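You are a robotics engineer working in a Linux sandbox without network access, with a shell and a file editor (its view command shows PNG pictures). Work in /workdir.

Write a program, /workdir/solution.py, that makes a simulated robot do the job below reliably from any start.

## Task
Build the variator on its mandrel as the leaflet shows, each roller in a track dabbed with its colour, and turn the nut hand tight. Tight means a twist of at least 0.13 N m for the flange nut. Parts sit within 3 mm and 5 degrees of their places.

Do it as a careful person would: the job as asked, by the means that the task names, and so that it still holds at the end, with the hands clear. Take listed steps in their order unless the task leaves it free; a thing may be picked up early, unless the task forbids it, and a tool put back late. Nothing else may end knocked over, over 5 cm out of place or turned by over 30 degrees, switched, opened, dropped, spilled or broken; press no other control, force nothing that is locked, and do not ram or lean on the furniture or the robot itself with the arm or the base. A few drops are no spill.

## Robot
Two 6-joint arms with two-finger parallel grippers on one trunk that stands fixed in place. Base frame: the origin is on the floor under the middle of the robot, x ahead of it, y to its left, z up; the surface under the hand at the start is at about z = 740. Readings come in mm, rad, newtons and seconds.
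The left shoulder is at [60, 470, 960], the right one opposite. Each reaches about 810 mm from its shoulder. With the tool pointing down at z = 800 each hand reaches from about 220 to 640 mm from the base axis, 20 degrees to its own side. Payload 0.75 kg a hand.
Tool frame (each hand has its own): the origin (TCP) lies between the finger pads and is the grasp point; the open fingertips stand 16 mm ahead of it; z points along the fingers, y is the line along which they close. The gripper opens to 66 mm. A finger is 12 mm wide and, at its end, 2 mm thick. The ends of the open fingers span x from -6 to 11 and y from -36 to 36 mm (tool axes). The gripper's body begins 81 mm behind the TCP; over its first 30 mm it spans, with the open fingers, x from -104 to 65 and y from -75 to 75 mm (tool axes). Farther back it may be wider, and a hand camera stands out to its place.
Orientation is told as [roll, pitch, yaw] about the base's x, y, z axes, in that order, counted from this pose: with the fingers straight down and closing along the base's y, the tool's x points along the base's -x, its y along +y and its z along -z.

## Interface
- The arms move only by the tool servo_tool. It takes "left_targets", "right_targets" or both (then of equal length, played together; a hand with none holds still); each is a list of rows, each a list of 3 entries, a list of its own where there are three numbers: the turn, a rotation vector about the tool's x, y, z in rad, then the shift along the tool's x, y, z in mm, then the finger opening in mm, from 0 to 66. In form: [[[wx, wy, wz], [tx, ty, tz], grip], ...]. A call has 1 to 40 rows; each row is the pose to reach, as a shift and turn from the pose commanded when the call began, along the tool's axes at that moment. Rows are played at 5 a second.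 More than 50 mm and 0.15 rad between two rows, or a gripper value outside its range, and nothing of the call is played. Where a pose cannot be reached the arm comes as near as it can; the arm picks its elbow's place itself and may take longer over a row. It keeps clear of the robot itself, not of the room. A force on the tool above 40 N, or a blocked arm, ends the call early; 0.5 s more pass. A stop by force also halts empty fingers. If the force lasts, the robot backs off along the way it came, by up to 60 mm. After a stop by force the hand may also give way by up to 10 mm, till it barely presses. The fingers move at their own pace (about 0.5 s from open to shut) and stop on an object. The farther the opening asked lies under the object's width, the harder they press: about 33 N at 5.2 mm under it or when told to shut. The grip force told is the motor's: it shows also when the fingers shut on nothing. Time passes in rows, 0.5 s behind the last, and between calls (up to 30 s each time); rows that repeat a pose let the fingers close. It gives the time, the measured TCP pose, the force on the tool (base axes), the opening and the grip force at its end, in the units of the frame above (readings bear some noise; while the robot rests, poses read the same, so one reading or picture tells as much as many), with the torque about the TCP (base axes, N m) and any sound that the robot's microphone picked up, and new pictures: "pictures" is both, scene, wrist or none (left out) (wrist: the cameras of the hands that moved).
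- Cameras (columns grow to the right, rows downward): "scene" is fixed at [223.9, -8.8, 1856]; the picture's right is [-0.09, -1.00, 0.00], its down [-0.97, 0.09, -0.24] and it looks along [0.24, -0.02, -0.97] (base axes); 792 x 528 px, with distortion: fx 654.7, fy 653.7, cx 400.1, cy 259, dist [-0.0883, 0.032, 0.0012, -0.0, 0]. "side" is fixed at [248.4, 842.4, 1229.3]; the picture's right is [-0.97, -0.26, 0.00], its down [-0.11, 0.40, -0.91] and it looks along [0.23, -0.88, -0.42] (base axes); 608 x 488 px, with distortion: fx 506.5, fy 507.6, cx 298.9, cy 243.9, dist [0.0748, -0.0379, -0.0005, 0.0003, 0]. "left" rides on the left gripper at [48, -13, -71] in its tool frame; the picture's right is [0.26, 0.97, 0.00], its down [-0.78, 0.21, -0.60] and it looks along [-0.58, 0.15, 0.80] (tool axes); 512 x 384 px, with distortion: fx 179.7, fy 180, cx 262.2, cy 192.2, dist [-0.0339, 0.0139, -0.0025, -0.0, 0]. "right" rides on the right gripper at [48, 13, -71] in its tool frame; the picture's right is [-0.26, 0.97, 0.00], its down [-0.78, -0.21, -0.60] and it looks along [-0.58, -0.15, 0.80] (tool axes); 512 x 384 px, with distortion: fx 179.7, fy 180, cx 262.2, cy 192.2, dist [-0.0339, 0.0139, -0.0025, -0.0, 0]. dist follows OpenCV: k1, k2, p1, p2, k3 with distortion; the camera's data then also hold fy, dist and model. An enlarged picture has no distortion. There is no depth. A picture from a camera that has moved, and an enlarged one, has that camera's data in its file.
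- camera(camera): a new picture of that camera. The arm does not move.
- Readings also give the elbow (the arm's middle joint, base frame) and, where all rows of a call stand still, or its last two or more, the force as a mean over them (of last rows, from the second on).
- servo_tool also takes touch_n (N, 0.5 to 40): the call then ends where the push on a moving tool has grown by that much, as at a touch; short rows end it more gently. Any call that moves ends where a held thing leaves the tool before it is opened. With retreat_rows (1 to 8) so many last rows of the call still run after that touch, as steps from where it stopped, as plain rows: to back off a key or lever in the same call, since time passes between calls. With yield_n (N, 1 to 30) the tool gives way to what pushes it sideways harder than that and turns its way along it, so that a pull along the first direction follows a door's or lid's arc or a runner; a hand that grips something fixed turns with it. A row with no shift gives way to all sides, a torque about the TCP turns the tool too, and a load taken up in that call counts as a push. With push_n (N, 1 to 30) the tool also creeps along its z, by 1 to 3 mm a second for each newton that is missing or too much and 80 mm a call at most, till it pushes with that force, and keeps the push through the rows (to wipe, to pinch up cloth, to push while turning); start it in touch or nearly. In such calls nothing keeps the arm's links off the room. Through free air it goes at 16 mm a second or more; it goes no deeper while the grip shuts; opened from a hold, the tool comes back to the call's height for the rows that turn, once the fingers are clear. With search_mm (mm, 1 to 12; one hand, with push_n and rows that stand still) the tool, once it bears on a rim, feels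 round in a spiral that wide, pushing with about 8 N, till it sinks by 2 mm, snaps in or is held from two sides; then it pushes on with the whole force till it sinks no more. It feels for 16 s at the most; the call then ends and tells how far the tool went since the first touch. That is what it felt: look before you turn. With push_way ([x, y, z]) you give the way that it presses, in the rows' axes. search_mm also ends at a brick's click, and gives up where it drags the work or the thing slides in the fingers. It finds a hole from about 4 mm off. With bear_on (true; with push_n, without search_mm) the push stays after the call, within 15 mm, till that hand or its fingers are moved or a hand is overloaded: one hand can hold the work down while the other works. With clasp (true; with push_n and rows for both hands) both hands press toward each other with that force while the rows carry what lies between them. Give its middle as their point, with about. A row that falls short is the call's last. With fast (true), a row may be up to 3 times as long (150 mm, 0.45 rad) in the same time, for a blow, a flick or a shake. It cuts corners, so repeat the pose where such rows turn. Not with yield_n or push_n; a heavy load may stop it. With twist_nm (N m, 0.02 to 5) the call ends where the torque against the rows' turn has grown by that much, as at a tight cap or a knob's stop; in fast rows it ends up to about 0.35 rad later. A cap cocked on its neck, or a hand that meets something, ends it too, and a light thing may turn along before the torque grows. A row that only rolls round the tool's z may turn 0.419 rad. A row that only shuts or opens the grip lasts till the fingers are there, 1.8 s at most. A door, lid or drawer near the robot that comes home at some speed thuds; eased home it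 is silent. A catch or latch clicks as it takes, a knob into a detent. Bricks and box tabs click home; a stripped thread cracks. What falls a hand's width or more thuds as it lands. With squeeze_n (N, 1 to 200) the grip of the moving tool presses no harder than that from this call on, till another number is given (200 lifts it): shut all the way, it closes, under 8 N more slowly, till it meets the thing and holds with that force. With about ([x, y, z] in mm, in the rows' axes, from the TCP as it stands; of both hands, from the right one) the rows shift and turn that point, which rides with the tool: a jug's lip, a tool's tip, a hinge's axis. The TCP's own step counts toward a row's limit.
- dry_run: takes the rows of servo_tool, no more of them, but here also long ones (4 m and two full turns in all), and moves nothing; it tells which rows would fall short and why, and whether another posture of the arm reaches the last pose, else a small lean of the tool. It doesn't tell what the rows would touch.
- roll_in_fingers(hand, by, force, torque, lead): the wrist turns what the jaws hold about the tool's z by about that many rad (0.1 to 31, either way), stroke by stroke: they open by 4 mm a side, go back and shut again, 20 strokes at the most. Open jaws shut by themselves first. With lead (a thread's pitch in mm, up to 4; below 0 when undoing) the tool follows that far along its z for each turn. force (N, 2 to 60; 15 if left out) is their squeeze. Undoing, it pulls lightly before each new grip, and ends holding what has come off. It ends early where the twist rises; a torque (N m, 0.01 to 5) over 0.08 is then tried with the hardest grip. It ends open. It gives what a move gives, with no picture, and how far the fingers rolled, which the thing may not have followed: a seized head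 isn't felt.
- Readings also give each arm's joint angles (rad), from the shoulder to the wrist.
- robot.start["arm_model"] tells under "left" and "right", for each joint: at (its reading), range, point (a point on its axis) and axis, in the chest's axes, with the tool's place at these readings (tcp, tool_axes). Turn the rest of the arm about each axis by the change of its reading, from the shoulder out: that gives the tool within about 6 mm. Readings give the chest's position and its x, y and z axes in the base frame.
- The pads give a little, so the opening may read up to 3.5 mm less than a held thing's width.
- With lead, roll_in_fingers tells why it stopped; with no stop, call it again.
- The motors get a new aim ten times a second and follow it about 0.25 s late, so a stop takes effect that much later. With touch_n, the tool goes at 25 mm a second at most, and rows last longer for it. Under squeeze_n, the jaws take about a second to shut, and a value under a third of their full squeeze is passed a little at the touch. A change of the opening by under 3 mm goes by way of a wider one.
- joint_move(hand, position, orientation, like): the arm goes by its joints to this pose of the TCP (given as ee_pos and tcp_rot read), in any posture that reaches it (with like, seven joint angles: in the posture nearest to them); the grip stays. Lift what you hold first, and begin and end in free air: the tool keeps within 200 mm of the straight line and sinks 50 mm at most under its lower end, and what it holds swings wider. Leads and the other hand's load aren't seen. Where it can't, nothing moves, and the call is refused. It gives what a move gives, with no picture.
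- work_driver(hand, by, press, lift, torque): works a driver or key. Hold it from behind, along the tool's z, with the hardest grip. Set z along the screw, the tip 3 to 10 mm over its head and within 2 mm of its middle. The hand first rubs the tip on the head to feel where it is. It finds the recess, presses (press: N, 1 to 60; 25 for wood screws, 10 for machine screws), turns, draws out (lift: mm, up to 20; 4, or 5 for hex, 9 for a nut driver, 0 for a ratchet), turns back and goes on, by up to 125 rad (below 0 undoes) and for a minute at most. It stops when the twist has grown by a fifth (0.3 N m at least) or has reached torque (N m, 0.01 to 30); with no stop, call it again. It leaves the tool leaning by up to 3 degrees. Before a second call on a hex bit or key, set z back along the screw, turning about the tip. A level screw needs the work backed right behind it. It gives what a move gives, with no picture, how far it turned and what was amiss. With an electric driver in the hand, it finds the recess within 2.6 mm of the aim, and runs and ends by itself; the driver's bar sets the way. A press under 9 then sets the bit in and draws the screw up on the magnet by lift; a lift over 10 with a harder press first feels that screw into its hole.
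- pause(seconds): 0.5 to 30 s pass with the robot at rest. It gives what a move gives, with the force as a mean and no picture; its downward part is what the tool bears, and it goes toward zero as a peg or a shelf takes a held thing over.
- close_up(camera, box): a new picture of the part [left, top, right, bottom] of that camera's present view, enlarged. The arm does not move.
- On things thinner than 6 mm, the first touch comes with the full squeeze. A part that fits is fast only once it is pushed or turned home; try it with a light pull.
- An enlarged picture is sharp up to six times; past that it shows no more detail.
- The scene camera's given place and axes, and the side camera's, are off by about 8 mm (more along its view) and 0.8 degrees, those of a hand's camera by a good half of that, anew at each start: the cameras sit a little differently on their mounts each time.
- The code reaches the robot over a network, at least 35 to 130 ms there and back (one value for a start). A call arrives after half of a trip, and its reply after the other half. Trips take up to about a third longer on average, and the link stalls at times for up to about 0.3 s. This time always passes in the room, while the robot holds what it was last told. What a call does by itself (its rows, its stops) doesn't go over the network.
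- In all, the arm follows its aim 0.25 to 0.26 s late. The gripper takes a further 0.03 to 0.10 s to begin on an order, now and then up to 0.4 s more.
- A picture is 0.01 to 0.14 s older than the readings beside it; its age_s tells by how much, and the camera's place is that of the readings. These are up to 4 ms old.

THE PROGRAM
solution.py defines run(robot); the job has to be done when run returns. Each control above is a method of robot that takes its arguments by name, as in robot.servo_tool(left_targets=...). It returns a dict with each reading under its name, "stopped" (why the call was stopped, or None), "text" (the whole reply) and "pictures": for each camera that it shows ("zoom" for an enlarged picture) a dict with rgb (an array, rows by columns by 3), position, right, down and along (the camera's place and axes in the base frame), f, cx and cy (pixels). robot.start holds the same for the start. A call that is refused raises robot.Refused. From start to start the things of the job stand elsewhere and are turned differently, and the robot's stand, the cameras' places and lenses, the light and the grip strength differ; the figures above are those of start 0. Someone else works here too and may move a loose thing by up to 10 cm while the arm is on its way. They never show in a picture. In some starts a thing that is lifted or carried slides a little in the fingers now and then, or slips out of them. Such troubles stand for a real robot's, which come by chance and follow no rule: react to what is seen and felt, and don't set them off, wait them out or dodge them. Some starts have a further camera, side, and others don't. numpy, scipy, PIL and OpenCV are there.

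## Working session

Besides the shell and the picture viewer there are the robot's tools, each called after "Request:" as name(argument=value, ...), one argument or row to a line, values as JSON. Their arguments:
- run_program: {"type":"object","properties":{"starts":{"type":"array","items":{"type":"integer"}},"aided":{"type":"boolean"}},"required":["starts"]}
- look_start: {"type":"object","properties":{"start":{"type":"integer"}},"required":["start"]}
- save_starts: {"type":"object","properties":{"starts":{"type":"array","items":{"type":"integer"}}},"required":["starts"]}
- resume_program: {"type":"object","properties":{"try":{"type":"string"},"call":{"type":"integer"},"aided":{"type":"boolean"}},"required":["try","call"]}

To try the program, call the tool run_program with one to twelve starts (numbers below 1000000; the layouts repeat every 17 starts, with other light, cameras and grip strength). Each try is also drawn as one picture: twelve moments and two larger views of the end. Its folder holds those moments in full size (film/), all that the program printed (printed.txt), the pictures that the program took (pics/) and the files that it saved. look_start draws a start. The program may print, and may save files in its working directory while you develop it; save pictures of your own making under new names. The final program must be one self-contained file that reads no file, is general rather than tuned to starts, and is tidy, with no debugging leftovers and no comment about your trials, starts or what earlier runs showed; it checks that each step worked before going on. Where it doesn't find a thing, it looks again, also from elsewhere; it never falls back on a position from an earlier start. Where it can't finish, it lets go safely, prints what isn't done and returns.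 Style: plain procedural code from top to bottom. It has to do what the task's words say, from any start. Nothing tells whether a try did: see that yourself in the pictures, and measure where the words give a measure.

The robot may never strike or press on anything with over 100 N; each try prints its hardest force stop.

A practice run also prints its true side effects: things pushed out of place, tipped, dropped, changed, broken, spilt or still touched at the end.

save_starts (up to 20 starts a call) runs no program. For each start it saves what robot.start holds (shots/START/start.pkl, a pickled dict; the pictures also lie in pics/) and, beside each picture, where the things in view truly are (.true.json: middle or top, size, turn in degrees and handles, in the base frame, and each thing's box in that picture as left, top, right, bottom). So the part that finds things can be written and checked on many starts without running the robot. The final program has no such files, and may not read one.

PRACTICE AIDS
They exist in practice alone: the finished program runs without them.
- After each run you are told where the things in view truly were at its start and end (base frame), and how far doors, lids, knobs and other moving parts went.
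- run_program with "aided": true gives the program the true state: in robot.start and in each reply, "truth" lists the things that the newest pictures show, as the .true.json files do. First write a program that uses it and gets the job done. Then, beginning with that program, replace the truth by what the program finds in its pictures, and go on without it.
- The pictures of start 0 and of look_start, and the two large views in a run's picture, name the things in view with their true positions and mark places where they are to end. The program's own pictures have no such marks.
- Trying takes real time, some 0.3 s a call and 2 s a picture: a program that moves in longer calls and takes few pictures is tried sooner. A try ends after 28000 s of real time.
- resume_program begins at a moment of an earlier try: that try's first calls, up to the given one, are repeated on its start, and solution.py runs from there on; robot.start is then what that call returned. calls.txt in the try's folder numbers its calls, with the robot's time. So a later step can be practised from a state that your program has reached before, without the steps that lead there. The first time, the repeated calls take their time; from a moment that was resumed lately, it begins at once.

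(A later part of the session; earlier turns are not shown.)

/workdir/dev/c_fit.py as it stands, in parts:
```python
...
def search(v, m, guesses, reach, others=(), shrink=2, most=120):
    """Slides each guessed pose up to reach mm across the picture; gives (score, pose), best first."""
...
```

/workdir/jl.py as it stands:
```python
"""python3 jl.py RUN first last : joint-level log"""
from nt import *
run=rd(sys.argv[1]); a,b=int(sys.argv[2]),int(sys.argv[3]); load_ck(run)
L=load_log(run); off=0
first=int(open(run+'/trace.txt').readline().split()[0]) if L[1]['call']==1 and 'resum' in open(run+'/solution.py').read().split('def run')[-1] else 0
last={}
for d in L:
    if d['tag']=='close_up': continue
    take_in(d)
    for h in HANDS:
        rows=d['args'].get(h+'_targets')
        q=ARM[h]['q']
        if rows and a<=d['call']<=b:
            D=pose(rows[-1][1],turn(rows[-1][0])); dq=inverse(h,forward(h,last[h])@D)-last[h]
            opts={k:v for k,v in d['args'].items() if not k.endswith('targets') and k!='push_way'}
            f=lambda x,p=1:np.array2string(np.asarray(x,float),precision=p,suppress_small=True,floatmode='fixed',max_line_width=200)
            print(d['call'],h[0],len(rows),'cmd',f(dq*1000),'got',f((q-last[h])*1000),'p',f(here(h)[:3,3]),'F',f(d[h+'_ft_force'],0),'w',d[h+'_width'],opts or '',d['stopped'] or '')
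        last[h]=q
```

Request:
run_program(
  starts=[53,56,57,63,64,65,66,67],
)

```text
start 53: the program ran to its end; ended at 798 s after 556 calls; force stops 0; side effects: none; picture: runs/027_start53/film.png
truly, at the start (base frame, mm): variator mandrel middle [430.0, 78.0, 809.0], turned -97.0 degrees; copper shim middle [266.0, 398.0, 758.0], turned -89.0 degrees; pulley boss middle [267.0, 125.0, 763.0], turned 73.0 degrees; red restrictor ring middle [269.0, 258.0, 759.0], turned -89.0 degrees; sliding pulley face middle [480.0, 325.0, 771.0], turned 170.0 degrees; yellow roller middle [285.0, -113.0, 758.0], turned -176.0 degrees; blue roller middle [330.0, -109.0, 758.0], turned -176.0 degrees; yellow roller middle [289.0, -161.0, 758.0], turned -176.0 degrees; blue roller middle [334.0, -157.0, 758.0], turned -176.0 degrees; yellow roller middle [293.0, -208.0, 758.0], turned -176.0 degrees; blue roller middle [337.0, -205.0, 758.0], turned -176.0 degrees; ramp plate middle [434.0, -129.0, 764.0], turned -86.0 degrees; nylon slider middle [266.0, -337.0, 747.0], turned 61.0 degrees; nylon slider middle [569.0, -120.0, 747.0], turned -69.0 degrees; nylon slider middle [583.0, -271.0, 747.0], turned 87.0 degrees; starter gear middle [445.0, -239.0, 758.0], turned -86.0 degrees
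truly, at the end (base frame, mm): variator mandrel middle [430.0, 78.0, 809.0], turned -97.0 degrees; copper shim middle [431.0, 78.0, 802.0], turned -21.0 degrees; pulley boss middle [431.0, 78.0, 826.0], turned 148.0 degrees; red restrictor ring middle [431.0, 77.0, 805.0], turned -180.0 degrees; sliding pulley face middle [431.0, 78.0, 829.0], turned 107.0 degrees; yellow roller middle [425.0, 48.0, 829.0], turned 77.0 degrees; blue roller middle [403.0, 68.0, 829.0], turned 17.0 degrees; yellow roller middle [289.0, -161.0, 758.0], turned -176.0 degrees; blue roller middle [307.0, 155.0, 749.0], turned 79.0 degrees; yellow roller middle [293.0, -208.0, 758.0], turned -176.0 degrees; blue roller middle [337.0, -205.0, 758.0], turned -176.0 degrees; ramp plate middle [434.0, -129.0, 764.0], turned -86.0 degrees; nylon slider middle [266.0, -337.0, 747.0], turned 61.0 degrees; nylon slider middle [569.0, -120.0, 747.0], turned -69.0 degrees; nylon slider middle [583.0, -271.0, 747.0], turned 87.0 degrees; starter gear middle [445.0, -239.0, 758.0], turned -86.0 degrees
Stopped: the hand met something on its way down
Not done: roller, roller, roller, roller, roller, ramp plate, nylon slider, nylon slider, nylon slider, starter gear, washer, flange nut, tightening the nut

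start 56: the program ran to its end; ended at 819 s after 600 calls; force stops 0; side effects: none; picture: runs/027_start56/film.png
truly, at the start (base frame, mm): variator mandrel middle [500.0, 47.0, 809.0], turned -81.0 degrees; copper shim middle [344.0, 369.0, 758.0], turned -89.0 degrees; pulley boss middle [464.0, 394.0, 772.0], turned -9.0 degrees; red restrictor ring middle [346.0, 229.0, 759.0], turned -89.0 degrees; sliding pulley face middle [533.0, 223.0, 771.0], turned 16.0 degrees; yellow roller middle [324.0, -129.0, 758.0], turned 180.0 degrees; blue roller middle [369.0, -129.0, 758.0], turned 180.0 degrees; yellow roller middle [323.0, -177.0, 758.0], turned 180.0 degrees; blue roller middle [368.0, -177.0, 758.0], turned 180.0 degrees; yellow roller middle [323.0, -225.0, 758.0], turned 180.0 degrees; blue roller middle [368.0, -225.0, 758.0], turned 180.0 degrees; ramp plate middle [308.0, 99.0, 749.0], turned 161.0 degrees; nylon slider middle [617.0, -272.0, 747.0], turned -82.0 degrees; nylon slider middle [410.0, -121.0, 756.0], turned -32.0 degrees; nylon slider middle [328.0, -94.0, 756.0], turned 161.0 degrees; starter gear middle [472.0, -268.0, 758.0], turned -90.0 degrees
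truly, at the end (base frame, mm): variator mandrel middle [500.0, 47.0, 809.0], turned -81.0 degrees; copper shim middle [500.0, 47.0, 802.0], turned 138.0 degrees; pulley boss middle [500.0, 47.0, 826.0], turned -116.0 degrees; red restrictor ring middle [500.0, 47.0, 805.0], turned -161.0 degrees; sliding pulley face middle [500.0, 47.0, 829.0], turned -96.0 degrees; yellow roller middle [470.0, 50.0, 829.0], turned -6.0 degrees; blue roller middle [488.0, 75.0, 829.0], turned 114.0 degrees; yellow roller middle [323.0, -177.0, 758.0], turned 180.0 degrees; blue roller middle [483.0, 23.0, 829.0], turned 54.0 degrees; yellow roller middle [323.0, -225.0, 758.0], turned 180.0 degrees; blue roller middle [352.0, -19.0, 749.0], turned 22.0 degrees; ramp plate middle [308.0, 99.0, 749.0], turned 161.0 degrees; nylon slider middle [617.0, -272.0, 747.0], turned -82.0 degrees; nylon slider middle [410.0, -121.0, 756.0], turned -32.0 degrees; nylon slider middle [327.0, -94.0, 756.0], turned 161.0 degrees; starter gear middle [472.0, -268.0, 758.0], turned -90.0 degrees
Stopped: the hand met something on its way down
Not done: roller, roller, roller, roller, ramp plate, nylon slider, nylon slider, nylon slider, starter gear, washer, flange nut, tightening the nut

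start 57: the program ran to its end; ended at 744 s after 486 calls; force stops 0; side effects: none; picture: runs/027_start57/film.png
truly, at the start (base frame, mm): variator mandrel middle [351.0, 91.0, 809.0], turned 110.0 degrees; copper shim middle [353.0, 382.0, 758.0], turned -90.0 degrees; pulley boss middle [384.0, 454.0, 763.0], turned 106.0 degrees; red restrictor ring middle [353.0, 242.0, 759.0], turned -90.0 degrees; sliding pulley face middle [553.0, 301.0, 771.0], turned 139.0 degrees; yellow roller middle [348.0, -118.0, 758.0], turned 180.0 degrees; blue roller middle [393.0, -118.0, 758.0], turned 180.0 degrees; yellow roller middle [348.0, -166.0, 758.0], turned 180.0 degrees; blue roller middle [393.0, -166.0, 758.0], turned 180.0 degrees; yellow roller middle [348.0, -214.0, 758.0], turned 180.0 degrees; blue roller middle [393.0, -214.0, 758.0], turned 180.0 degrees; ramp plate middle [621.0, -295.0, 754.0], turned 128.0 degrees; nylon slider middle [384.0, -329.0, 747.0], turned 13.0 degrees; nylon slider middle [299.0, -42.0, 747.0], turned 6.0 degrees; nylon slider middle [420.0, -67.0, 747.0], turned -95.0 degrees; starter gear middle [498.0, -256.0, 758.0], turned -90.0 degrees
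truly, at the end (base frame, mm): variator mandrel middle [351.0, 91.0, 809.0], turned 110.0 degrees; copper shim middle [351.0, 91.0, 802.0], turned -114.0 degrees; pulley boss middle [351.0, 91.0, 826.0], turned 69.0 degrees; red restrictor ring middle [352.0, 91.0, 805.0], turned -104.0 degrees; sliding pulley face middle [352.0, 91.0, 829.0], turned 104.0 degrees; yellow roller middle [343.0, 62.0, 829.0], turned 73.0 degrees; blue roller middle [393.0, -118.0, 758.0], turned 180.0 degrees; yellow roller middle [348.0, -166.0, 758.0], turned 180.0 degrees; blue roller middle [393.0, -166.0, 758.0], turned 180.0 degrees; yellow roller middle [348.0, -214.0, 758.0], turned 180.0 degrees; blue roller middle [393.0, -214.0, 758.0], turned 180.0 degrees; ramp plate middle [621.0, -295.0, 754.0], turned 128.0 degrees; nylon slider middle [384.0, -329.0, 747.0], turned 13.0 degrees; nylon slider middle [299.0, -42.0, 747.0], turned 6.0 degrees; nylon slider middle [420.0, -67.0, 747.0], turned -95.0 degrees; starter gear middle [498.0, -256.0, 758.0], turned -90.0 degrees
Stopped: the roller was not found
Not done: roller, roller, roller, roller, roller, roller, ramp plate, nylon slider, nylon slider, nylon slider, starter gear, washer, flange nut, tightening the nut

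start 63: the program ran to its end; ended at 650 s after 398 calls; force stops 2, the hardest at 46 N; side effects: none; picture: runs/027_start63/film.png
truly, at the start (base frame, mm): variator mandrel middle [330.0, 91.0, 809.0], turned -6.0 degrees; copper shim middle [367.0, 386.0, 758.0], turned -92.0 degrees; pulley boss middle [520.0, 399.0, 772.0], turned -4.0 degrees; red restrictor ring middle [362.0, 246.0, 759.0], turned -92.0 degrees; sliding pulley face middle [525.0, 219.0, 771.0], turned -161.0 degrees; yellow roller middle [332.0, -151.0, 758.0], turned -179.0 degrees; blue roller middle [377.0, -150.0, 758.0], turned -179.0 degrees; yellow roller middle [333.0, -199.0, 758.0], turned -179.0 degrees; blue roller middle [378.0, -198.0, 758.0], turned -179.0 degrees; yellow roller middle [334.0, -247.0, 758.0], turned -179.0 degrees; blue roller middle [379.0, -246.0, 758.0], turned -179.0 degrees; ramp plate middle [341.0, -389.0, 749.0], turned 15.0 degrees; nylon slider middle [286.0, -6.0, 747.0], turned -31.0 degrees; nylon slider middle [567.0, -233.0, 756.0], turned -114.0 degrees; nylon slider middle [603.0, -22.0, 747.0], turned 140.0 degrees; starter gear middle [484.0, -287.0, 758.0], turned -89.0 degrees
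truly, at the end (base frame, mm): variator mandrel middle [327.0, 92.0, 809.0], turned -6.0 degrees; copper shim middle [327.0, 92.0, 802.0], turned -123.0 degrees; pulley boss middle [520.0, 399.0, 772.0], turned -4.0 degrees; red restrictor ring middle [361.0, 246.0, 759.0], turned -92.0 degrees; sliding pulley face middle [524.0, 219.0, 771.0], turned -161.0 degrees; yellow roller middle [332.0, -151.0, 758.0], turned -179.0 degrees; blue roller middle [377.0, -150.0, 758.0], turned -179.0 degrees; yellow roller middle [333.0, -199.0, 758.0], turned -179.0 degrees; blue roller middle [378.0, -198.0, 758.0], turned -179.0 degrees; yellow roller middle [334.0, -247.0, 758.0], turned -179.0 degrees; blue roller middle [379.0, -246.0, 758.0], turned -179.0 degrees; ramp plate middle [341.0, -389.0, 749.0], turned 15.0 degrees; nylon slider middle [286.0, -6.0, 747.0], turned -31.0 degrees; nylon slider middle [567.0, -233.0, 756.0], turned -114.0 degrees; nylon slider middle [603.0, -22.0, 747.0], turned 140.0 degrees; starter gear middle [484.0, -287.0, 758.0], turned -89.0 degrees
Stopped: the copper shim was not found
Not done: copper shim, boss, red ring, sliding pulley face, roller, roller, roller, roller, roller, roller, ramp plate, nylon slider, nylon slider, nylon slider, starter gear, washer, flange nut, tightening the nut

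start 64: the program ran to its end; ended at 529 s after 349 calls; force stops 0; side effects: var face is still touched; picture: runs/027_start64/film.png
truly, at the start (base frame, mm): variator mandrel middle [358.0, 22.0, 809.0], turned 1.0 degrees; copper shim middle [381.0, 330.0, 758.0], turned -101.0 degrees; pulley boss middle [413.0, 234.0, 772.0], turned 172.0 degrees; red restrictor ring middle [353.0, 193.0, 759.0], turned -101.0 degrees; sliding pulley face middle [550.0, 175.0, 771.0], turned 56.0 degrees; yellow roller middle [347.0, -152.0, 758.0], turned 172.0 degrees; blue roller middle [391.0, -158.0, 758.0], turned 172.0 degrees; yellow roller middle [340.0, -199.0, 758.0], turned 172.0 degrees; blue roller middle [384.0, -206.0, 758.0], turned 172.0 degrees; yellow roller middle [333.0, -247.0, 758.0], turned 172.0 degrees; blue roller middle [377.0, -253.0, 758.0], turned 172.0 degrees; ramp plate middle [488.0, -201.0, 764.0], turned -98.0 degrees; nylon slider middle [631.0, -281.0, 747.0], turned -13.0 degrees; nylon slider middle [411.0, -277.0, 756.0], turned 29.0 degrees; nylon slider middle [564.0, -288.0, 756.0], turned -177.0 degrees; starter gear middle [475.0, -310.0, 758.0], turned -98.0 degrees
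truly, at the end (base frame, mm): variator mandrel middle [358.0, 22.0, 809.0], turned 1.0 degrees; copper shim middle [358.0, 22.0, 802.0], turned -103.0 degrees; pulley boss middle [358.0, 22.0, 826.0], turned -166.0 degrees; red restrictor ring middle [358.0, 22.0, 805.0], turned -28.0 degrees; sliding pulley face middle [362.0, 22.0, 1009.0], turned 44.0 degrees; yellow roller middle [347.0, -152.0, 758.0], turned 172.0 degrees; blue roller middle [391.0, -158.0, 758.0], turned 172.0 degrees; yellow roller middle [340.0, -199.0, 758.0], turned 172.0 degrees; blue roller middle [384.0, -206.0, 758.0], turned 172.0 degrees; yellow roller middle [333.0, -247.0, 758.0], turned 172.0 degrees; blue roller middle [377.0, -253.0, 758.0], turned 172.0 degrees; ramp plate middle [488.0, -201.0, 764.0], turned -98.0 degrees; nylon slider middle [631.0, -281.0, 747.0], turned -13.0 degrees; nylon slider middle [411.0, -277.0, 756.0], turned 29.0 degrees; nylon slider middle [564.0, -288.0, 756.0], turned -177.0 degrees; starter gear middle [475.0, -310.0, 758.0], turned -98.0 degrees
Stopped: the mandrel is not where it was
Not done: sliding pulley face, roller, roller, roller, roller, roller, roller, ramp plate, nylon slider, nylon slider, nylon slider, starter gear, washer, flange nut, tightening the nut

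start 65: the program ran to its end; ended at 1221 s after 770 calls; force stops 0; side effects: none; picture: runs/027_start65/film.png
truly, at the start (base frame, mm): variator mandrel middle [566.0, 46.0, 809.0], turned -171.0 degrees; copper shim middle [433.0, 355.0, 758.0], turned -90.0 degrees; pulley boss middle [341.0, 357.0, 763.0], turned 31.0 degrees; red restrictor ring middle [432.0, 215.0, 759.0], turned -90.0 degrees; sliding pulley face middle [550.0, 402.0, 770.0], turned -109.0 degrees; yellow roller middle [398.0, -168.0, 758.0], turned -180.0 degrees; blue roller middle [443.0, -168.0, 758.0], turned -180.0 degrees; yellow roller middle [398.0, -216.0, 758.0], turned -180.0 degrees; blue roller middle [443.0, -216.0, 758.0], turned -180.0 degrees; yellow roller middle [398.0, -264.0, 758.0], turned -180.0 degrees; blue roller middle [443.0, -264.0, 758.0], turned -180.0 degrees; ramp plate middle [627.0, -208.0, 758.0], turned 10.0 degrees; nylon slider middle [437.0, -356.0, 747.0], turned -91.0 degrees; nylon slider middle [585.0, -91.0, 747.0], turned -136.0 degrees; nylon slider middle [631.0, -72.0, 747.0], turned 44.0 degrees; starter gear middle [548.0, -306.0, 758.0], turned -90.0 degrees
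truly, at the end (base frame, mm): variator mandrel middle [566.0, 46.0, 809.0], turned -171.0 degrees; copper shim middle [566.0, 46.0, 802.0], turned 141.0 degrees; pulley boss middle [566.0, 46.0, 826.0], turned 170.0 degrees; red restrictor ring middle [565.0, 46.0, 805.0], turned -120.0 degrees; sliding pulley face middle [565.0, 46.0, 829.0], turned -131.0 degrees; yellow roller middle [559.0, 17.0, 829.0], turned 79.0 degrees; blue roller middle [537.0, 37.0, 829.0], turned 19.0 degrees; yellow roller middle [594.0, 56.0, 829.0], turned 19.0 degrees; blue roller middle [588.0, 26.0, 829.0], turned 139.0 degrees; yellow roller middle [543.0, 66.0, 829.0], turned 139.0 degrees; blue roller middle [571.0, 76.0, 829.0], turned 79.0 degrees; ramp plate middle [422.0, -61.0, 749.0], turned 53.0 degrees; nylon slider middle [437.0, -356.0, 747.0], turned -91.0 degrees; nylon slider middle [585.0, -91.0, 747.0], turned -136.0 degrees; nylon slider middle [631.0, -72.0, 747.0], turned 44.0 degrees; starter gear middle [548.0, -306.0, 758.0], turned -90.0 degrees
Stopped: the mandrel is not where it was
Not done: ramp plate, nylon slider, nylon slider, nylon slider, starter gear, washer, flange nut, tightening the nut

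start 66: the program ran to its end; ended at 567 s after 393 calls; force stops 0; side effects: none; picture: runs/027_start66/film.png
truly, at the start (base frame, mm): variator mandrel middle [463.0, 112.0, 809.0], turned -90.0 degrees; copper shim middle [367.0, 480.0, 758.0], turned -94.0 degrees; pulley boss middle [308.0, 34.0, 763.0], turned -38.0 degrees; red restrictor ring middle [357.0, 341.0, 759.0], turned -94.0 degrees; sliding pulley face middle [514.0, 310.0, 771.0], turned -5.0 degrees; yellow roller middle [362.0, -94.0, 758.0], turned 180.0 degrees; blue roller middle [407.0, -94.0, 758.0], turned 180.0 degrees; yellow roller middle [362.0, -142.0, 758.0], turned 180.0 degrees; blue roller middle [407.0, -142.0, 758.0], turned 180.0 degrees; yellow roller middle [362.0, -190.0, 758.0], turned 180.0 degrees; blue roller middle [407.0, -190.0, 758.0], turned 180.0 degrees; ramp plate middle [389.0, -338.0, 749.0], turned 144.0 degrees; nylon slider middle [332.0, -151.0, 756.0], turned -169.0 degrees; nylon slider middle [288.0, -85.0, 747.0], turned -79.0 degrees; nylon slider middle [414.0, 11.0, 747.0], turned 60.0 degrees; starter gear middle [512.0, -232.0, 758.0], turned -90.0 degrees
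truly, at the end (base frame, mm): variator mandrel middle [463.0, 112.0, 809.0], turned -90.0 degrees; copper shim middle [463.0, 112.0, 802.0], turned -57.0 degrees; pulley boss middle [463.0, 112.0, 826.0], turned 29.0 degrees; red restrictor ring middle [463.0, 111.0, 805.0], turned 11.0 degrees; sliding pulley face middle [463.0, 112.0, 829.0], turned 18.0 degrees; yellow roller middle [433.0, 118.0, 829.0], turned 167.0 degrees; blue roller middle [442.0, 90.0, 829.0], turned 48.0 degrees; yellow roller middle [362.0, -142.0, 758.0], turned 180.0 degrees; blue roller middle [407.0, -142.0, 758.0], turned 180.0 degrees; yellow roller middle [362.0, -190.0, 758.0], turned 180.0 degrees; blue roller middle [407.0, -190.0, 758.0], turned 180.0 degrees; ramp plate middle [389.0, -338.0, 749.0], turned 144.0 degrees; nylon slider middle [332.0, -151.0, 756.0], turned -169.0 degrees; nylon slider middle [288.0, -85.0, 747.0], turned -79.0 degrees; nylon slider middle [414.0, 11.0, 747.0], turned 60.0 degrees; starter gear middle [512.0, -232.0, 758.0], turned -90.0 degrees
Stopped: the roller is not where it was
Not done: roller, roller, roller, roller, roller, ramp plate, nylon slider, nylon slider, nylon slider, starter gear, washer, flange nut, tightening the nut

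start 67: the program ran to its end; ended at 404 s after 267 calls; force stops 0; side effects: none; picture: runs/027_start67/film.png
truly, at the start (base frame, mm): variator mandrel middle [529.0, -37.0, 809.0], turned -68.0 degrees; copper shim middle [392.0, 278.0, 758.0], turned -89.0 degrees; pulley boss middle [393.0, 352.0, 763.0], turned -21.0 degrees; red restrictor ring middle [394.0, 138.0, 759.0], turned -89.0 degrees; sliding pulley face middle [564.0, 267.0, 771.0], turned -99.0 degrees; yellow roller middle [329.0, -241.0, 758.0], turned -175.0 degrees; blue roller middle [374.0, -237.0, 758.0], turned -175.0 degrees; yellow roller middle [333.0, -289.0, 758.0], turned -175.0 degrees; blue roller middle [378.0, -285.0, 758.0], turned -175.0 degrees; yellow roller middle [337.0, -337.0, 758.0], turned -175.0 degrees; blue roller middle [382.0, -333.0, 758.0], turned -175.0 degrees; ramp plate middle [616.0, -336.0, 754.0], turned -79.0 degrees; nylon slider middle [567.0, -184.0, 756.0], turned 102.0 degrees; nylon slider middle [413.0, -63.0, 747.0], turned -64.0 degrees; nylon slider middle [366.0, -135.0, 747.0], turned -112.0 degrees; starter gear middle [490.0, -366.0, 758.0], turned -85.0 degrees
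truly, at the end (base frame, mm): variator mandrel middle [529.0, -37.0, 809.0], turned -68.0 degrees; copper shim middle [529.0, -37.0, 802.0], turned 144.0 degrees; pulley boss middle [529.0, -37.0, 826.0], turned -175.0 degrees; red restrictor ring middle [530.0, -37.0, 805.0], turned -142.0 degrees; sliding pulley face middle [562.0, 257.0, 771.0], turned -99.0 degrees; yellow roller middle [329.0, -241.0, 758.0], turned -175.0 degrees; blue roller middle [374.0, -237.0, 758.0], turned -175.0 degrees; yellow roller middle [333.0, -289.0, 758.0], turned -175.0 degrees; blue roller middle [378.0, -285.0, 758.0], turned -175.0 degrees; yellow roller middle [337.0, -337.0, 758.0], turned -175.0 degrees; blue roller middle [382.0, -333.0, 758.0], turned -175.0 degrees; ramp plate middle [616.0, -336.0, 754.0], turned -79.0 degrees; nylon slider middle [567.0, -184.0, 756.0], turned 102.0 degrees; nylon slider middle [413.0, -63.0, 747.0], turned -64.0 degrees; nylon slider middle [366.0, -135.0, 747.0], turned -112.0 degrees; starter gear middle [490.0, -366.0, 758.0], turned -85.0 degrees
Stopped: the mandrel is not where it was
Not done: sliding pulley face, roller, roller, roller, roller, roller, roller, ramp plate, nylon slider, nylon slider, nylon slider, starter gear, washer, flange nut, tightening the nut
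```

```bash
cd /workdir
cat > sb.py <<'E'
import sys,glob,re
n=int(sys.argv[2]) if len(sys.argv)>2 else 4
most=int(sys.argv[3]) if len(sys.argv)>3 else 9
for d in sorted(glob.glob('/workdir/runs/'+sys.argv[1]+'*')):
    L=[re.sub(r'\s+',' ',l).strip()[:150] for l in open(d+'/trace.txt') if 'CHECKP' not in l]
    print('==',d.split('/')[-1],len(L), L[-1][:10]); last=-1; c=0
    for i,l in enumerate(L):
        if 'SETBACK' in l and c<most:
            c+=1
            for j in range(max(last+1,i-n),i+1): print('  ' if j<i else '>>',L[j])
            last=i
E
python3 sb.py 027 3 3
```

```text
== 027_start53 256 553 787 cr
   261 374 crept to [1.8 3.19 0.26] force [-1.2 -3.9 6.8]
   263 378 MOVE roller left 11.1 1 26
   266 391 loose roller v81 0.11
>> 266 391 SETBACK the roller is not where it was
   352 499 off [-0.19 -0.38 0.09 -0.38 -0.06 2.25] [ 0.8 -0.63 7.94 -2.09 -0.26 0.49]
   354 502 seated roller v123 [0.23 0.42]
   354 502 off [-0.15 -0.72 0.5 0.97 0.08 -2.17] [ 1.92 -1.53 0.48 0.07 -0.14 0.53]
>> 354 502 SETBACK the roller is not in its seat
   444 650 examine roller v175 [0.12]
   446 653 examine roller v176 [0.35]
   449 662 examine roller v177 [0.18]
>> 449 662 SETBACK the roller was not found
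== 027_start56 340 597 811 cr
   388 545 off [-0.05 0.19 0.15 -3.03 1.68 0.32] [ -2.78 3.17 11.6 -10.25 -3.3 0.65]
   390 548 seated roller v96 [0.35 0.35]
   390 548 off [ 0.21 1.06 0.32 2.19 -2.73 0.11] [ 0.19 0.94 0.23 -0.38 -0.45 0.18]
>> 390 548 SETBACK the roller is not in its seat
   525 727 work sliding pulley face v153 0.62
   525 727 off [ 0.2 0.84 -0.07 -0.11 0.06 0.24]
   530 733 settled [-4.33 -1.57 -7.19]
>> 530 733 SETBACK the hand met something on its way down
   535 737 work sliding pulley face v155 0.62
   535 737 off [ 0.09 0.17 -0.02 -0.01 0.04 0.28]
   540 743 settled [-0.72 -4.09 -7.31]
>> 540 743 SETBACK the hand met something on its way down
== 027_start57 223 483 735 SE
   227 312 slid [-0.18 0.16 0.19 1.85 2.71 0.64] width 12.8
   228 312 work mandrel v76 0.31
   228 312 off [ 0.78 -0.69 0.4 0. -0. -0.69]
>> 228 312 SETBACK the mandrel is not where it was
   236 333 slid [-0.07 0.09 -0.48 0.27 0.45 -0.14] width 12.8
   237 333 work mandrel v79 0.35
   237 333 off [ 0.67 -0.18 0.3 0. 0. -0. ]
>> 237 333 SETBACK the mandrel is not where it was
   294 419 off [-1.6 0.13 0.25 -0.15 -0.72 -1.2 ] [ -1. 0.74 3.71 -3.19 -17.3 -2.71]
   296 423 seated roller v88 [0.26 0.47]
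   296 423 off [ 0.39 1.4 0.13 -3.5 0.04 -2.12] [ 1.3 2.75 18.61 -1.06 -2.31 -5.02]
>> 296 423 SETBACK the roller is not in its seat
== 027_start63 118 395 641 SE
   115 166 held copper shim v57 0.3
   116 166 work mandrel v58 0.83
   116 166 off [-3.14 0.14 -0.06 -0.01 0.01 -0.64]
>> 117 168 SETBACK stopped in row 4 (left hand): the force on the tool passed its limit at 40 N (the readings are from after the stop); the commanded pos
>> 120 174 SETBACK stopped in row 6 (left hand): the force on the tool passed its limit at 46 N (the readings are from after the stop); the commanded pos
   206 304 examine copper shim v108 [0.09]
   209 314 examine copper shim v109 [0.23]
   212 324 examine copper shim v110 [0.06]
>> 212 324 SETBACK the copper shim was not found
== 027_start64 167 339 516 SE
   302 439 slid [ 0. -0.06 -0.13 -0.02 0.13 0.03] width 32.7
   303 439 work mandrel v133 0.
   303 439 off [-0.08 0.2 -0. -0. 0. -0.14]
>> 303 439 SETBACK the mandrel is not where it was
   311 458 slid [ 0.06 0. -0.01 -0. -0.03 0. ] width 32.7
   312 458 work mandrel v136 0.12
   312 458 off [-0.07 0.19 -0. -0. 0. -0.6 ]
>> 312 458 SETBACK the mandrel is not where it was
   320 477 slid [ 0.07 0.01 -0.02 -0. -0.01 -0. ] width 32.7
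   321 477 work mandrel v139 0.13
   321 477 off [ 0.21 0.18 -0. -0. -0. -0.41]
>> 321 477 SETBACK the mandrel is not where it was
== 027_start65 501 767 1210 c
   216 314 crept to [2.34 1.17 0.12] force [-2.7 -2.2 9.1]
   218 318 MOVE roller left 12.79 1 26
   221 332 loose roller v76 0.15
>> 221 332 SETBACK the roller is not where it was
   358 550 slid [ 0.08 0.02 -0.24 -0.23 0.06 0.04] width 12.9
   359 550 work mandrel v97 0.41
   359 550 off [ 0.74 -0.07 0.23 -0. 0. 0.5 ]
>> 359 550 SETBACK the mandrel is not where it was
   378 584 slid [ 0.01 0.02 0.01 0.04 -0.04 -0.11] width 12.9
   379 584 work mandrel v102 0.44
   379 584 off [-0.18 0.02 0.18 -0.01 0. -0.06]
>> 379 584 SETBACK the mandrel is not where it was
== 027_start66 242 390 560 SE
   280 392 off [ 0.49 -0.33 0.06 -0.06 -0.03 1.12]
   285 398 settled [ 0.5 -0.41 1.86]
   286 400 closed 4.9 for 3.3
>> 286 400 SETBACK the fingers did not close on the part
   354 509 off [ 1.17 0.78 -0.04 -0.68 1.65 -3.39] [ 1.78 0.05 7.65 -1.04 2.59 -3.33]
   356 515 seated roller v94 [0.39 0.56]
   356 515 off [ 1.48 1.07 1.13 -3.93 0.71 -4.84] [ 1.99 1.66 12.14 -5.48 2.75 -4.59]
>> 356 515 SETBACK the roller is not in its seat
   370 534 settled [-1.4 0.56 1.87]
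   375 540 settled [-0.63 0.47 2.49]
   376 541 closed 0.1 for 14
>> 376 541 SETBACK the fingers did not close on the part
== 027_start67 155 264 396 cr
   215 300 slid [ 0.27 -0.04 0.13 0.07 0.18 0.1 ] width 32.3
   216 300 work mandrel v72 0.14
   216 300 off [-0.2 -0.01 -0.01 -0. 0. 0. ]
>> 216 300 SETBACK the mandrel is not where it was
   225 321 slid [ 0.08 0.02 -0.12 -0.02 -0. 0.01] width 32.3
   226 321 work mandrel v75 0.
   226 321 off [0. 0. 0. 0. 0. 0.]
>> 226 321 SETBACK the mandrel is not where it was
   234 341 slid [ 0.04 0.02 -0.17 -0.04 -0.1 -0.02] width 32.3
   235 341 work mandrel v78 0.
   235 341 off [0. 0. 0. 0. 0. 0.]
>> 235 341 SETBACK the mandrel is not where it was
```

```bash
cd /workdir; cat nt.py; cat > tv.py <<'E'
import sys,glob,re
d=glob.glob('/workdir/runs/'+sys.argv[1]+'*')[0]; a,b=int(sys.argv[2]),int(sys.argv[3])
for l in open(d+'/trace.txt'):
    if 'CHECKP' not in l and a<=int(l.split()[0])<=b: print(re.sub(r'\s+',' ',l).replace('[ ','[').replace(' ]',']').strip()[:140])
E
python3 tv.py 027_start63 84 121
```

```text
"""python3 nt.py rundir tagprefix [cols w] [n1,n2..] -> pics/m.png : the notes of a run, with the fitted edges drawn"""
from dv import *
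def load_notes(run):
    out=[]; f=open(run+'/notes.pkl','rb')
    while True:
        try: out.append(pickle.load(f))
        except EOFError: return out
def view_of(run,d):
    v=dict(d['view']); rgb=cv2.imread(run+'/v%03d.png'%d['n'])[...,::-1]
    v['rgb']=make_view(dict(rgb=rgb,f=1,cx=0,cy=0),None)['rgb']; v['sharp']=rgb
    v['fingers']=[(fingers_shape(v['width']),v['tool'],-0.8)]
    return v
def sheet(ims,cols,w,out='/workdir/pics/m.png'):
    h=w*3//4; ims=[cv2.resize(i,(w,h),interpolation=cv2.INTER_AREA) for i in ims]
    ims+=[np.zeros((h,w,3),np.uint8)]*(-len(ims)%cols)
    cv2.imwrite(out,np.vstack([np.hstack(ims[k:k+cols]) for k in range(0,len(ims),cols)]))
def drawn(run,d,marks=True):
    v=view_of(run,d); v['name']=''
    items=[(THINGS[i]['shape'],T) for i,T in d['items']]
    rest=[(t['shape'],T) for t,T in zip(THINGS,d['things']) if T is not None and all(np.linalg.norm(T[:3,3]-U[:3,3])>6 or t['shape'] is not m for m,U in items)]
    im=np.ascontiguousarray(v['sharp'][...,::-1])
    for m,T in items*marks:
        X,D=seen_edges(v,m,T,rest+[it for it in items if it[1] is not T])
        if len(X)==0: continue
        u,n,_=edge_lines(v,apply(T,X),D@T[:3,:3].T); o,w=match_edges(v,u,n,1.0)
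        for p,ww in zip(u,w): cv2.circle(im,tuple((p*16).astype(int)),18,(0,255,0) if ww>0.4 else (255,0,255),-1,cv2.LINE_AA,4)
    cv2.putText(im,'%s %d %s %s'%(run.split('start')[-1],d['n'],d['tag'][:22],np.round(np.max(d['score']),2)),(3,22),0,0.8,(0,0,255),2)
    return im
exec(open('/workdir/dev/z_log.py').read().split('def say')[0])
def rd(run): return sorted(glob.glob('/workdir/runs/*'+run))[-1]
def load_ck(run,k=-1):
    restore(pickle.load(open(sorted(glob.glob(run+'/ck*.pkl'))[k],'rb')))
def log_views(run,ns=None):
    V={}
    for d in load_log(run):
        if d['tag']!='close_up': take_in(d); continue
        n=int(d['files']['zoom'][1:4])
        if ns is None or n in ns:
            p=dict(d['pictures']['zoom'],rgb=cv2.imread(run+'/'+d['files']['zoom'])[...,::-1]); V[n]=dict(hand_view(d['args']['camera'],p),n=n,sharp=p['rgb'],name=str(n))
    return V
SV=[1,2,3,4,*range(8,24),*range(27,39)]
if __name__=='__main__':
    ims=[]
    for run in sys.argv[1].split(','):
        run=sorted(glob.glob('/workdir/runs/*'+run))[-1]
        N=[d for d in load_notes(run) if d['tag'].startswith(sys.argv[2])]
        if len(sys.argv)>5: N=[d for d in N if d['n'] in eval(sys.argv[5]+',')]
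        ims+=[drawn(run,d) for d in N]
    print(len(ims)); sheet(ims,int(sys.argv[3]),int(sys.argv[4]))
85 124 examine2 boss v52 0.56
85 124 MOVE copper shim left 10.01 1 45.
87 128 loose copper shim v53 0.71
87 128 moved [1.06 0.78 0.04 0.01 -0.01 0.04]
90 132 settled [0.16 -0.78 -0.05]
91 134 closed 31. for 33.
93 136 held copper shim v54 0.74
93 136 slid [-0.4 0.33 -0.41 -0.77 1.39 0.05] width 30.9
93 136 PUT copper shim left True 10.61 2 41.
95 140 held copper shim v55 0.66
95 140 slid [-0.15 0.02 0.25 -0.24 -0.24 0.01] width 30.9
96 140 work mandrel v56 0.78
96 140 off [0.14 -0.13 0.17 -0.01 -0.01 0.03]
101 146 settled [0.21 -2.75 1.93]
106 152 settled [1.09 0.53 2.76]
109 156 settled [0.13 0.2 0.05]
110 158 crept to [0.8 -0.35 56.2] force [0.1 -1.1 2.9]
111 160 crept to [0.08 -0.09 31.65] force [1.2 -1.5 3.9]
112 162 crept to [3.35 2.33 14.51] force [2.8 -0.1 13.3]
113 164 crept to [3.25 2.35 14.4] force [0.8 0.1 7.]
113 164 left 14.4 lift 2
115 166 held copper shim v57 0.3
116 166 work mandrel v58 0.83
116 166 off [-3.14 0.14 -0.06 -0.01 0.01 -0.64]
117 168 SETBACK stopped in row 4 (left hand): the force on the tool passed its limit at 40 N (the readings are from after the stop); the com
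120 174 SETBACK stopped in row 6 (left hand): the force on the tool passed its limit at 46 N (the readings are from after the stop); the com
```

```bash
cd /workdir; python3 nt.py 027_start63 '' 4 400 55,56,57,58; python3 jl.py 027_start63 108 121 | cut -c1-200
```

```text
4
108 l 2 cmd [ 3.9  1.6  2.2  0.0 -4.1 -0.0] got [ 2.8  3.1  1.0 -0.3 -0.9  2.0] p [334.8  91.7 891.9] F [-3.  3.  1.] w 30.9 {'touch_n': 25} 
109 l 2 cmd [ 3.0 -0.0  1.6  0.0 -4.2 -0.0] got [ 3.3  1.8 -0.9 -0.0 -2.0 -0.4] p [336.4  92.2 891.3] F [-2.  1.  2.] w 30.9 {'touch_n': 25} 
110 l 8 cmd [ 0.0  0.0  0.0 -0.0  0.0 -0.0] got [  0.6  29.0  30.7   1.8 -63.6   1.4] p [337.3  92.1 869.3] F [ 0. -1.  3.] w 30.9 {'push_n': 4.5} 
111 l 8 cmd [ 0.0  0.0 -0.0  0.0  0.0 -0.0] got [  0.8  34.2  32.1  -4.6 -68.0   7.6] p [336.6  92.4 844.7] F [ 1. -2.  4.] w 30.9 {'push_n': 4.5} 
112 l 8 cmd [ 0.0  0.0  0.0  0.0 -0.0  0.0] got [  9.5  28.0  15.7  -2.6 -44.9  10.3] p [339.9  94.9 827.6] F [ 3. -0. 13.] w 21.1 {'push_n': 4.5} 
113 l 6 cmd [0.0 0.0 0.0 0.0 0.0 0.0] got [-0.1  0.7 -0.8  0.0  1.3  1.7] p [339.8  94.9 827.5] F [1. 0. 7.] w 21.1 {'push_n': 4.5} 
114 l 7 cmd [ -17.8 -110.2 -115.9    5.8  222.1  -29.6] got [-16.6 -35.1 -68.9   7.2 224.6 -28.6] p [324.0 104.6 863.0] F [  2.  -2. -23.] w 6.3  
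117 l 7 cmd [  6.1 -71.5  10.1  -7.1 -45.2  18.0] got [-0.2 -1.2 -0.7  2.4  2.1  0.8] p [324.2 104.9 863.8] F [-0.  1.  2.] w 6.2  stopped in row 4 (left hand): the force on the tool passed its limit 
118 l 3 cmd [0.0 0.0 0.0 0.0 0.0 0.0] got [ 0.6 -0.7  0.1 -3.1 -1.6  0.6] p [324.2 104.4 864.0] F [-0.  1.  1.] w 10.1  
119 l 7 cmd [ -3.4 -83.3 -80.1   0.6 124.5  -5.8] got [ -0.5 -64.1 -68.3  -2.3 118.4  -0.8] p [324.9 102.4 913.3] F [-0.  1. -5.] w 10.1  
120 l 6 cmd [   1.8  114.4  119.9   18.8 -277.1   54.4] got [  -5.7   23.3   74.8   26.3 -203.0   49.7] p [336.5  90.7 880.7] F [-2.  2. -0.] w 14.4  stopped in row 6 (left hand): the force on the too
121 l 3 cmd [-0.0  0.0  0.0  0.0  0.0 -0.0] got [ 0.1  0.3 -1.3 -6.5  2.8  1.3] p [335.5  90.2 880.9] F [-1.  1.  0.] w 14.4  
```

View /workdir/pics/m.png

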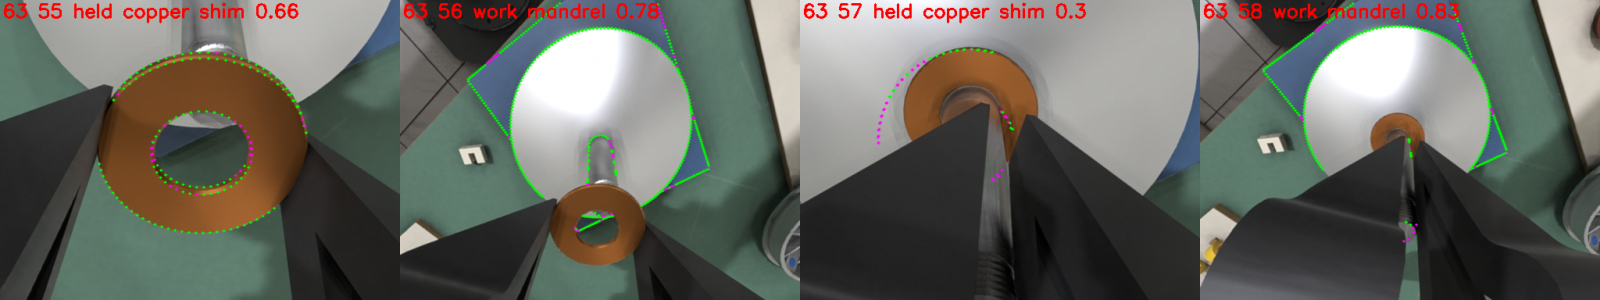

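```bash
cd /workdir; python3 tv.py 027_start53 235 360 | grep -v "crept"; python3 nt.py 027_start53,027_start56,027_start57,027_start66 'seated roller' 6 266
```

```text
235 344 closed 12.8 for 14
237 345 held roller v79 0.74
237 345 slid [-0.39 0.08 0.08 2.03 0.12 0.66] width 12.8
237 345 PUT roller right False 21.32 0 22
239 349 held roller v80 0.77
239 349 slid [0.26 0.18 -0.57 -0.02 -0. 0.17] width 12.8
244 355 settled [-2.6 -1.7 0.83]
249 360 settled [-1.44 -2.31 -0.23]
254 366 settled [-1.04 -2.17 0.33]
259 372 settled [-0.84 -0.94 -0.12]
263 378 MOVE roller left 11.1 1 26
266 391 loose roller v81 0.11
266 391 SETBACK the roller is not where it was
271 400 examine roller v82 [0.42]
312 431 map v 0
315 437 examine roller v115 [0.62]
318 450 examine2 roller v116 0.63
318 450 MOVE roller left 11.52 1 26
320 458 loose roller v117 0.86
320 458 moved [-1.13 0.18 0.86 2.69 -2.14 1.41]
325 464 settled [1.37 1.45 1.73]
329 469 settled [-0.1 0.21 0.36]
330 470 closed 12.6 for 14
332 472 held roller v118 0.71
332 472 slid [-0.1 -0.05 0.29 1.61 3.91 -0.01] width 12.6
332 472 PUT roller left True 11.33 2 17.4
334 475 held roller v119 0.61
334 475 slid [-0.33 0.17 0.61 0.87 6.01 -0.05] width 12.6
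335 475 work mandrel v120 0.75
335 475 off [-0.3 0.39 0.02 -0.01 0.01 -0.26]
335 475 work sliding pulley face v120 0.76
335 475 off [-0.18 -0.2 0.06 0.06 -0.01 -1.4]
340 481 settled [0.27 -0.57 2.91]
344 486 settled [0.27 -0.12 0.84]
346 488 left 1.23 lift 2
349 492 seated roller v121 [0.55 0.79]
349 492 off [-0.08 -0.81 -0.28 2.64 0.48 3.48] [-0.39 -1.12 4.85 2.94 2.54 2.79]
352 499 seated roller v122 [0.36 0.43]
352 499 off [-0.19 -0.38 0.09 -0.38 -0.06 2.25] [0.8 -0.63 7.94 -2.09 -0.26 0.49]
354 502 seated roller v123 [0.23 0.42]
354 502 off [-0.15 -0.72 0.5 0.97 0.08 -2.17] [1.92 -1.53 0.48 0.07 -0.14 0.53]
354 502 SETBACK the roller is not in its seat
358 508 examine roller v124 [0.]
16
```

View /workdir/pics/m.png

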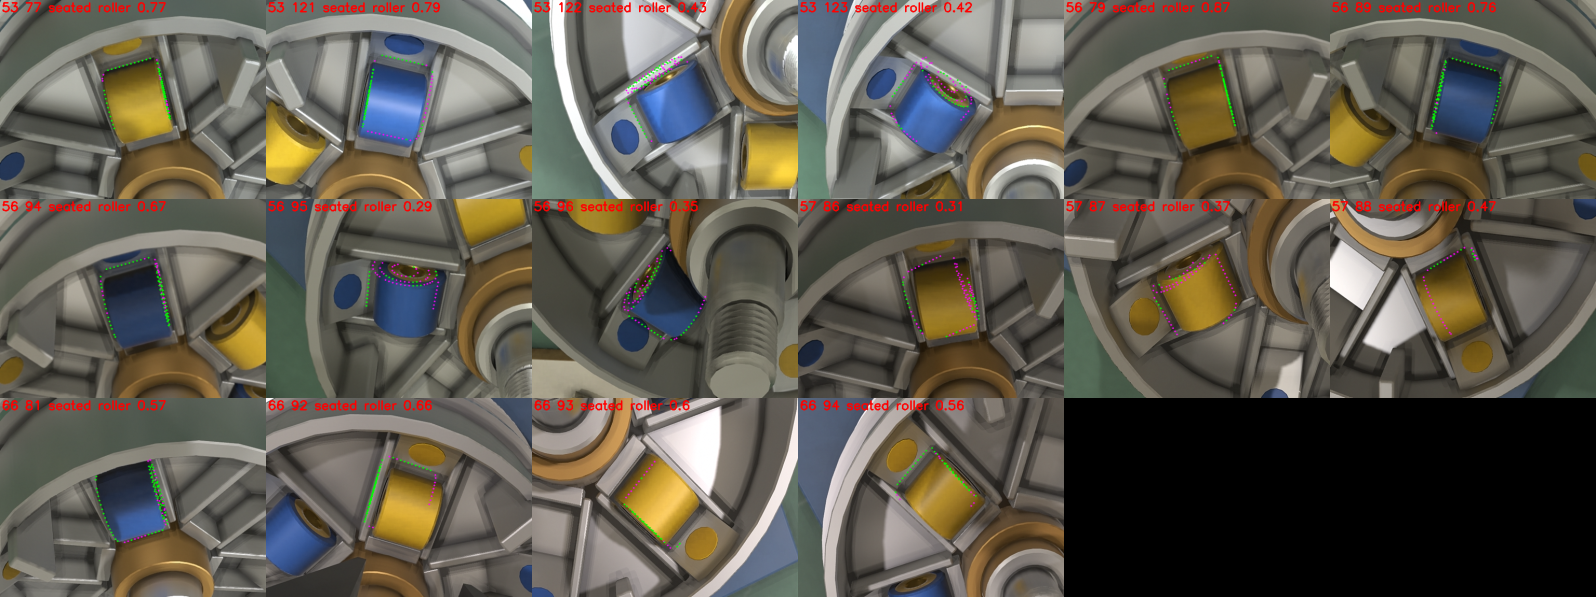

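```bash
cd /workdir; cat > st.py <<'E'
import sys,glob,re,numpy as np
R=[]
for d in sorted(glob.glob('/workdir/runs/'+sys.argv[1]+'*')):
    r=[[float(x) for x in re.search(r'settled \[(.*?)\]',l).group(1).split()] for l in open(d+'/trace.txt') if 'settled' in l]
    r=np.array(r); R.append(r); lat=np.hypot(r[:,0],r[:,1])
    print(d[-11:],len(r),'lat pct',np.percentile(lat,[25,50,75,90]).round(2),'z pct',np.percentile(r[:,2],[10,25,50,75,90]).round(2))
E
python3 st.py 027; python3 jl.py 027_start53 240 259 | cut -c1-150;
```

```text
027_start53 28 lat pct [0.35 0.89 1.96 2.84] z pct [-0.15  0.35  0.6   1.23  1.91]
027_start56 50 lat pct [0.53 0.87 1.43 2.06] z pct [-0.61  0.24  0.98  2.04  2.49]
027_start57 23 lat pct [0.61 1.   1.76 2.17] z pct [-0.24  0.14  0.7   1.26  1.89]
027_start63 4 lat pct [0.66 1.   1.6  2.29] z pct [-0.02  0.02  0.99  2.14  2.51]
027_start64 11 lat pct [0.28 0.68 0.88 1.6 ] z pct [-0.06  0.5   1.03  1.38  2.  ]
027_start65 69 lat pct [0.52 0.86 1.25 1.93] z pct [0.03 0.41 1.22 1.83 2.72]
027_start66 35 lat pct [0.57 0.82 1.36 1.85] z pct [0.2  0.49 1.15 1.87 2.24]
027_start67 16 lat pct [0.53 0.84 1.42 2.01] z pct [0.06 0.45 0.84 1.33 1.84]
240 r 5 cmd [ -4.9  57.6  -0.0  -7.2 -58.7  -5.4] got [  6.8  55.7   1.9 -17.0 -59.8   8.7] p [289.6   0.5 770.9] F [-1.  2.  4.] w 12.8  
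241 r 2 cmd [-1.3  7.6  0.1 -0.1 -8.1  0.0] got [-4.0 10.4  0.4  4.2 -6.5 -7.5] p [290.7  -1.1 765.7] F [-2. -2.  4.] w 12.8 {'touch_n': 25} 
242 r 2 cmd [ 0.0  1.8  0.0  0.0 -6.0 -0.0] got [ 0.5  3.5 -2.7 -2.8  2.2  0.9] p [290.7  -1.2 764.5] F [-4. -5.  3.] w 12.8 {'touch_n': 25} 
243 r 2 cmd [-0.0  0.0 -0.0  0.0 -5.9 -0.0] got [-0.4  3.3 -1.0 -2.9 -3.1 -2.1] p [291.4  -1.2 763.2] F [-4. -6.  4.] w 12.8 {'touch_n': 25} 
244 r 2 cmd [ 0.0 -0.0  0.0  0.0 -4.9 -0.0] got [ -0.3   0.7  -1.6  -1.1 -15.2   0.8] p [293.3   1.7 764.0] F [2. 2. 1.] w 12.8 {'touch_n': 25} 
245 r 5 cmd [  3.0  -7.3   2.8  14.0  20.5 -13.7] got [ -3.8  -7.7   6.8  14.3  21.4 -12.0] p [291.1  -2.9 765.1] F [-1. -2.  2.] w 12.8  
246 r 2 cmd [ 2.0  1.1  0.0  0.1 -9.0 -0.0] got [ 0.3  0.3 -1.2  7.2 -3.9 -6.6] p [290.8  -1.5 765.5] F [-3. -4.  4.] w 12.8 {'touch_n': 25} 
247 r 2 cmd [ 1.0  1.7  0.0  0.1 -7.3 -0.1] got [ 1.4  3.4 -0.9 -5.2 -3.5  1.4] p [290.9  -1.1 764.1] F [-2. -6.  3.] w 12.8 {'touch_n': 25} 
248 r 2 cmd [ 1.1 -0.0  0.0  0.1 -5.6 -0.0] got [-0.0  0.6 -1.1  3.1 -1.4 -1.6] p [290.8  -0.4 764.2] F [-3. -6.  2.] w 12.8 {'touch_n': 25} 
249 r 2 cmd [ 0.4 -0.0  0.0  0.0 -2.6 -0.0] got [  0.1  -0.3   0.6   0.6 -16.4   0.6] p [292.2   2.2 765.1] F [ 0. -1.  3.] w 12.8 {'touch_n': 25} 
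250 r 5 cmd [ -5.4 -10.2  -0.8  -3.6  24.2  11.0] got [  3.3 -13.6   3.0  -9.2  23.8  16.8] p [289.9  -0.2 770.1] F [-3. -5.  2.] w 12.8  
251 r 2 cmd [-0.7  6.8  0.1 -0.0 -8.5  0.0] got [-0.3  4.9  1.5  0.7 -3.3 -0.9] p [289.6  -1.0 767.3] F [-3. -4.  3.] w 12.8 {'touch_n': 25} 
252 r 2 cmd [ -0.8   4.7   0.1  -0.0 -10.5   0.0] got [-0.2  9.4 -3.6  7.5 -6.6 -6.6] p [289.4   0.1 763.7] F [-4. -7.  3.] w 12.8 {'touch_n': 25} 
253 r 2 cmd [-2.5  0.0 -0.0 -0.1 -3.6  0.0] got [  0.2  -0.1   1.1 -10.3  -3.4   9.2] p [290.5  -0.3 763.6] F [-5. -9.  3.] w 12.8 {'touch_n': 25} 
254 r 2 cmd [-0.3 -0.0  0.0 -0.0 -2.7  0.0] got [  0.1  -0.5   0.2  -0.1 -13.8   1.3] p [291.8   2.0 764.5] F [-0.  0.  2.] w 12.8 {'touch_n': 25} 
255 r 5 cmd [ 4.8 -8.1 -0.1  5.7 27.7 -7.7] got [ -3.8  -9.9  -1.4  11.7  32.2 -18.0] p [290.4  -1.4 768.5] F [-2. -4.  3.] w 12.8  
256 r 2 cmd [ 0.4  5.1  0.0  0.0 -9.6 -0.0] got [ 0.6  6.1 -0.3  1.5 -7.9  0.8] p [290.3  -0.8 765.8] F [-1. -2.  2.] w 12.8 {'touch_n': 25} 
257 r 2 cmd [-0.0  1.8  0.6  0.0 -7.0 -0.0] got [ 0.5  1.4  0.7 -7.1 -6.2  3.8] p [291.1  -0.5 765.2] F [-2. -5.  3.] w 12.8 {'touch_n': 25} 
258 r 2 cmd [ 0.9  0.8  0.0  0.0 -2.6 -0.0] got [ 0.1  1.3 -0.5  0.1 -0.8  0.0] p [291.1  -0.4 764.7] F [-2. -4.  4.] w 12.8 {'touch_n': 25} 
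259 r 2 cmd [ 0.8  0.0  0.0  0.0 -1.5 -0.0] got [-0.2  0.2 -0.2  2.3 -7.2  1.4] p [291.7   0.9 765.0] F [-2. -5.  3.] w 12.8 {'touch_n': 25} 
```

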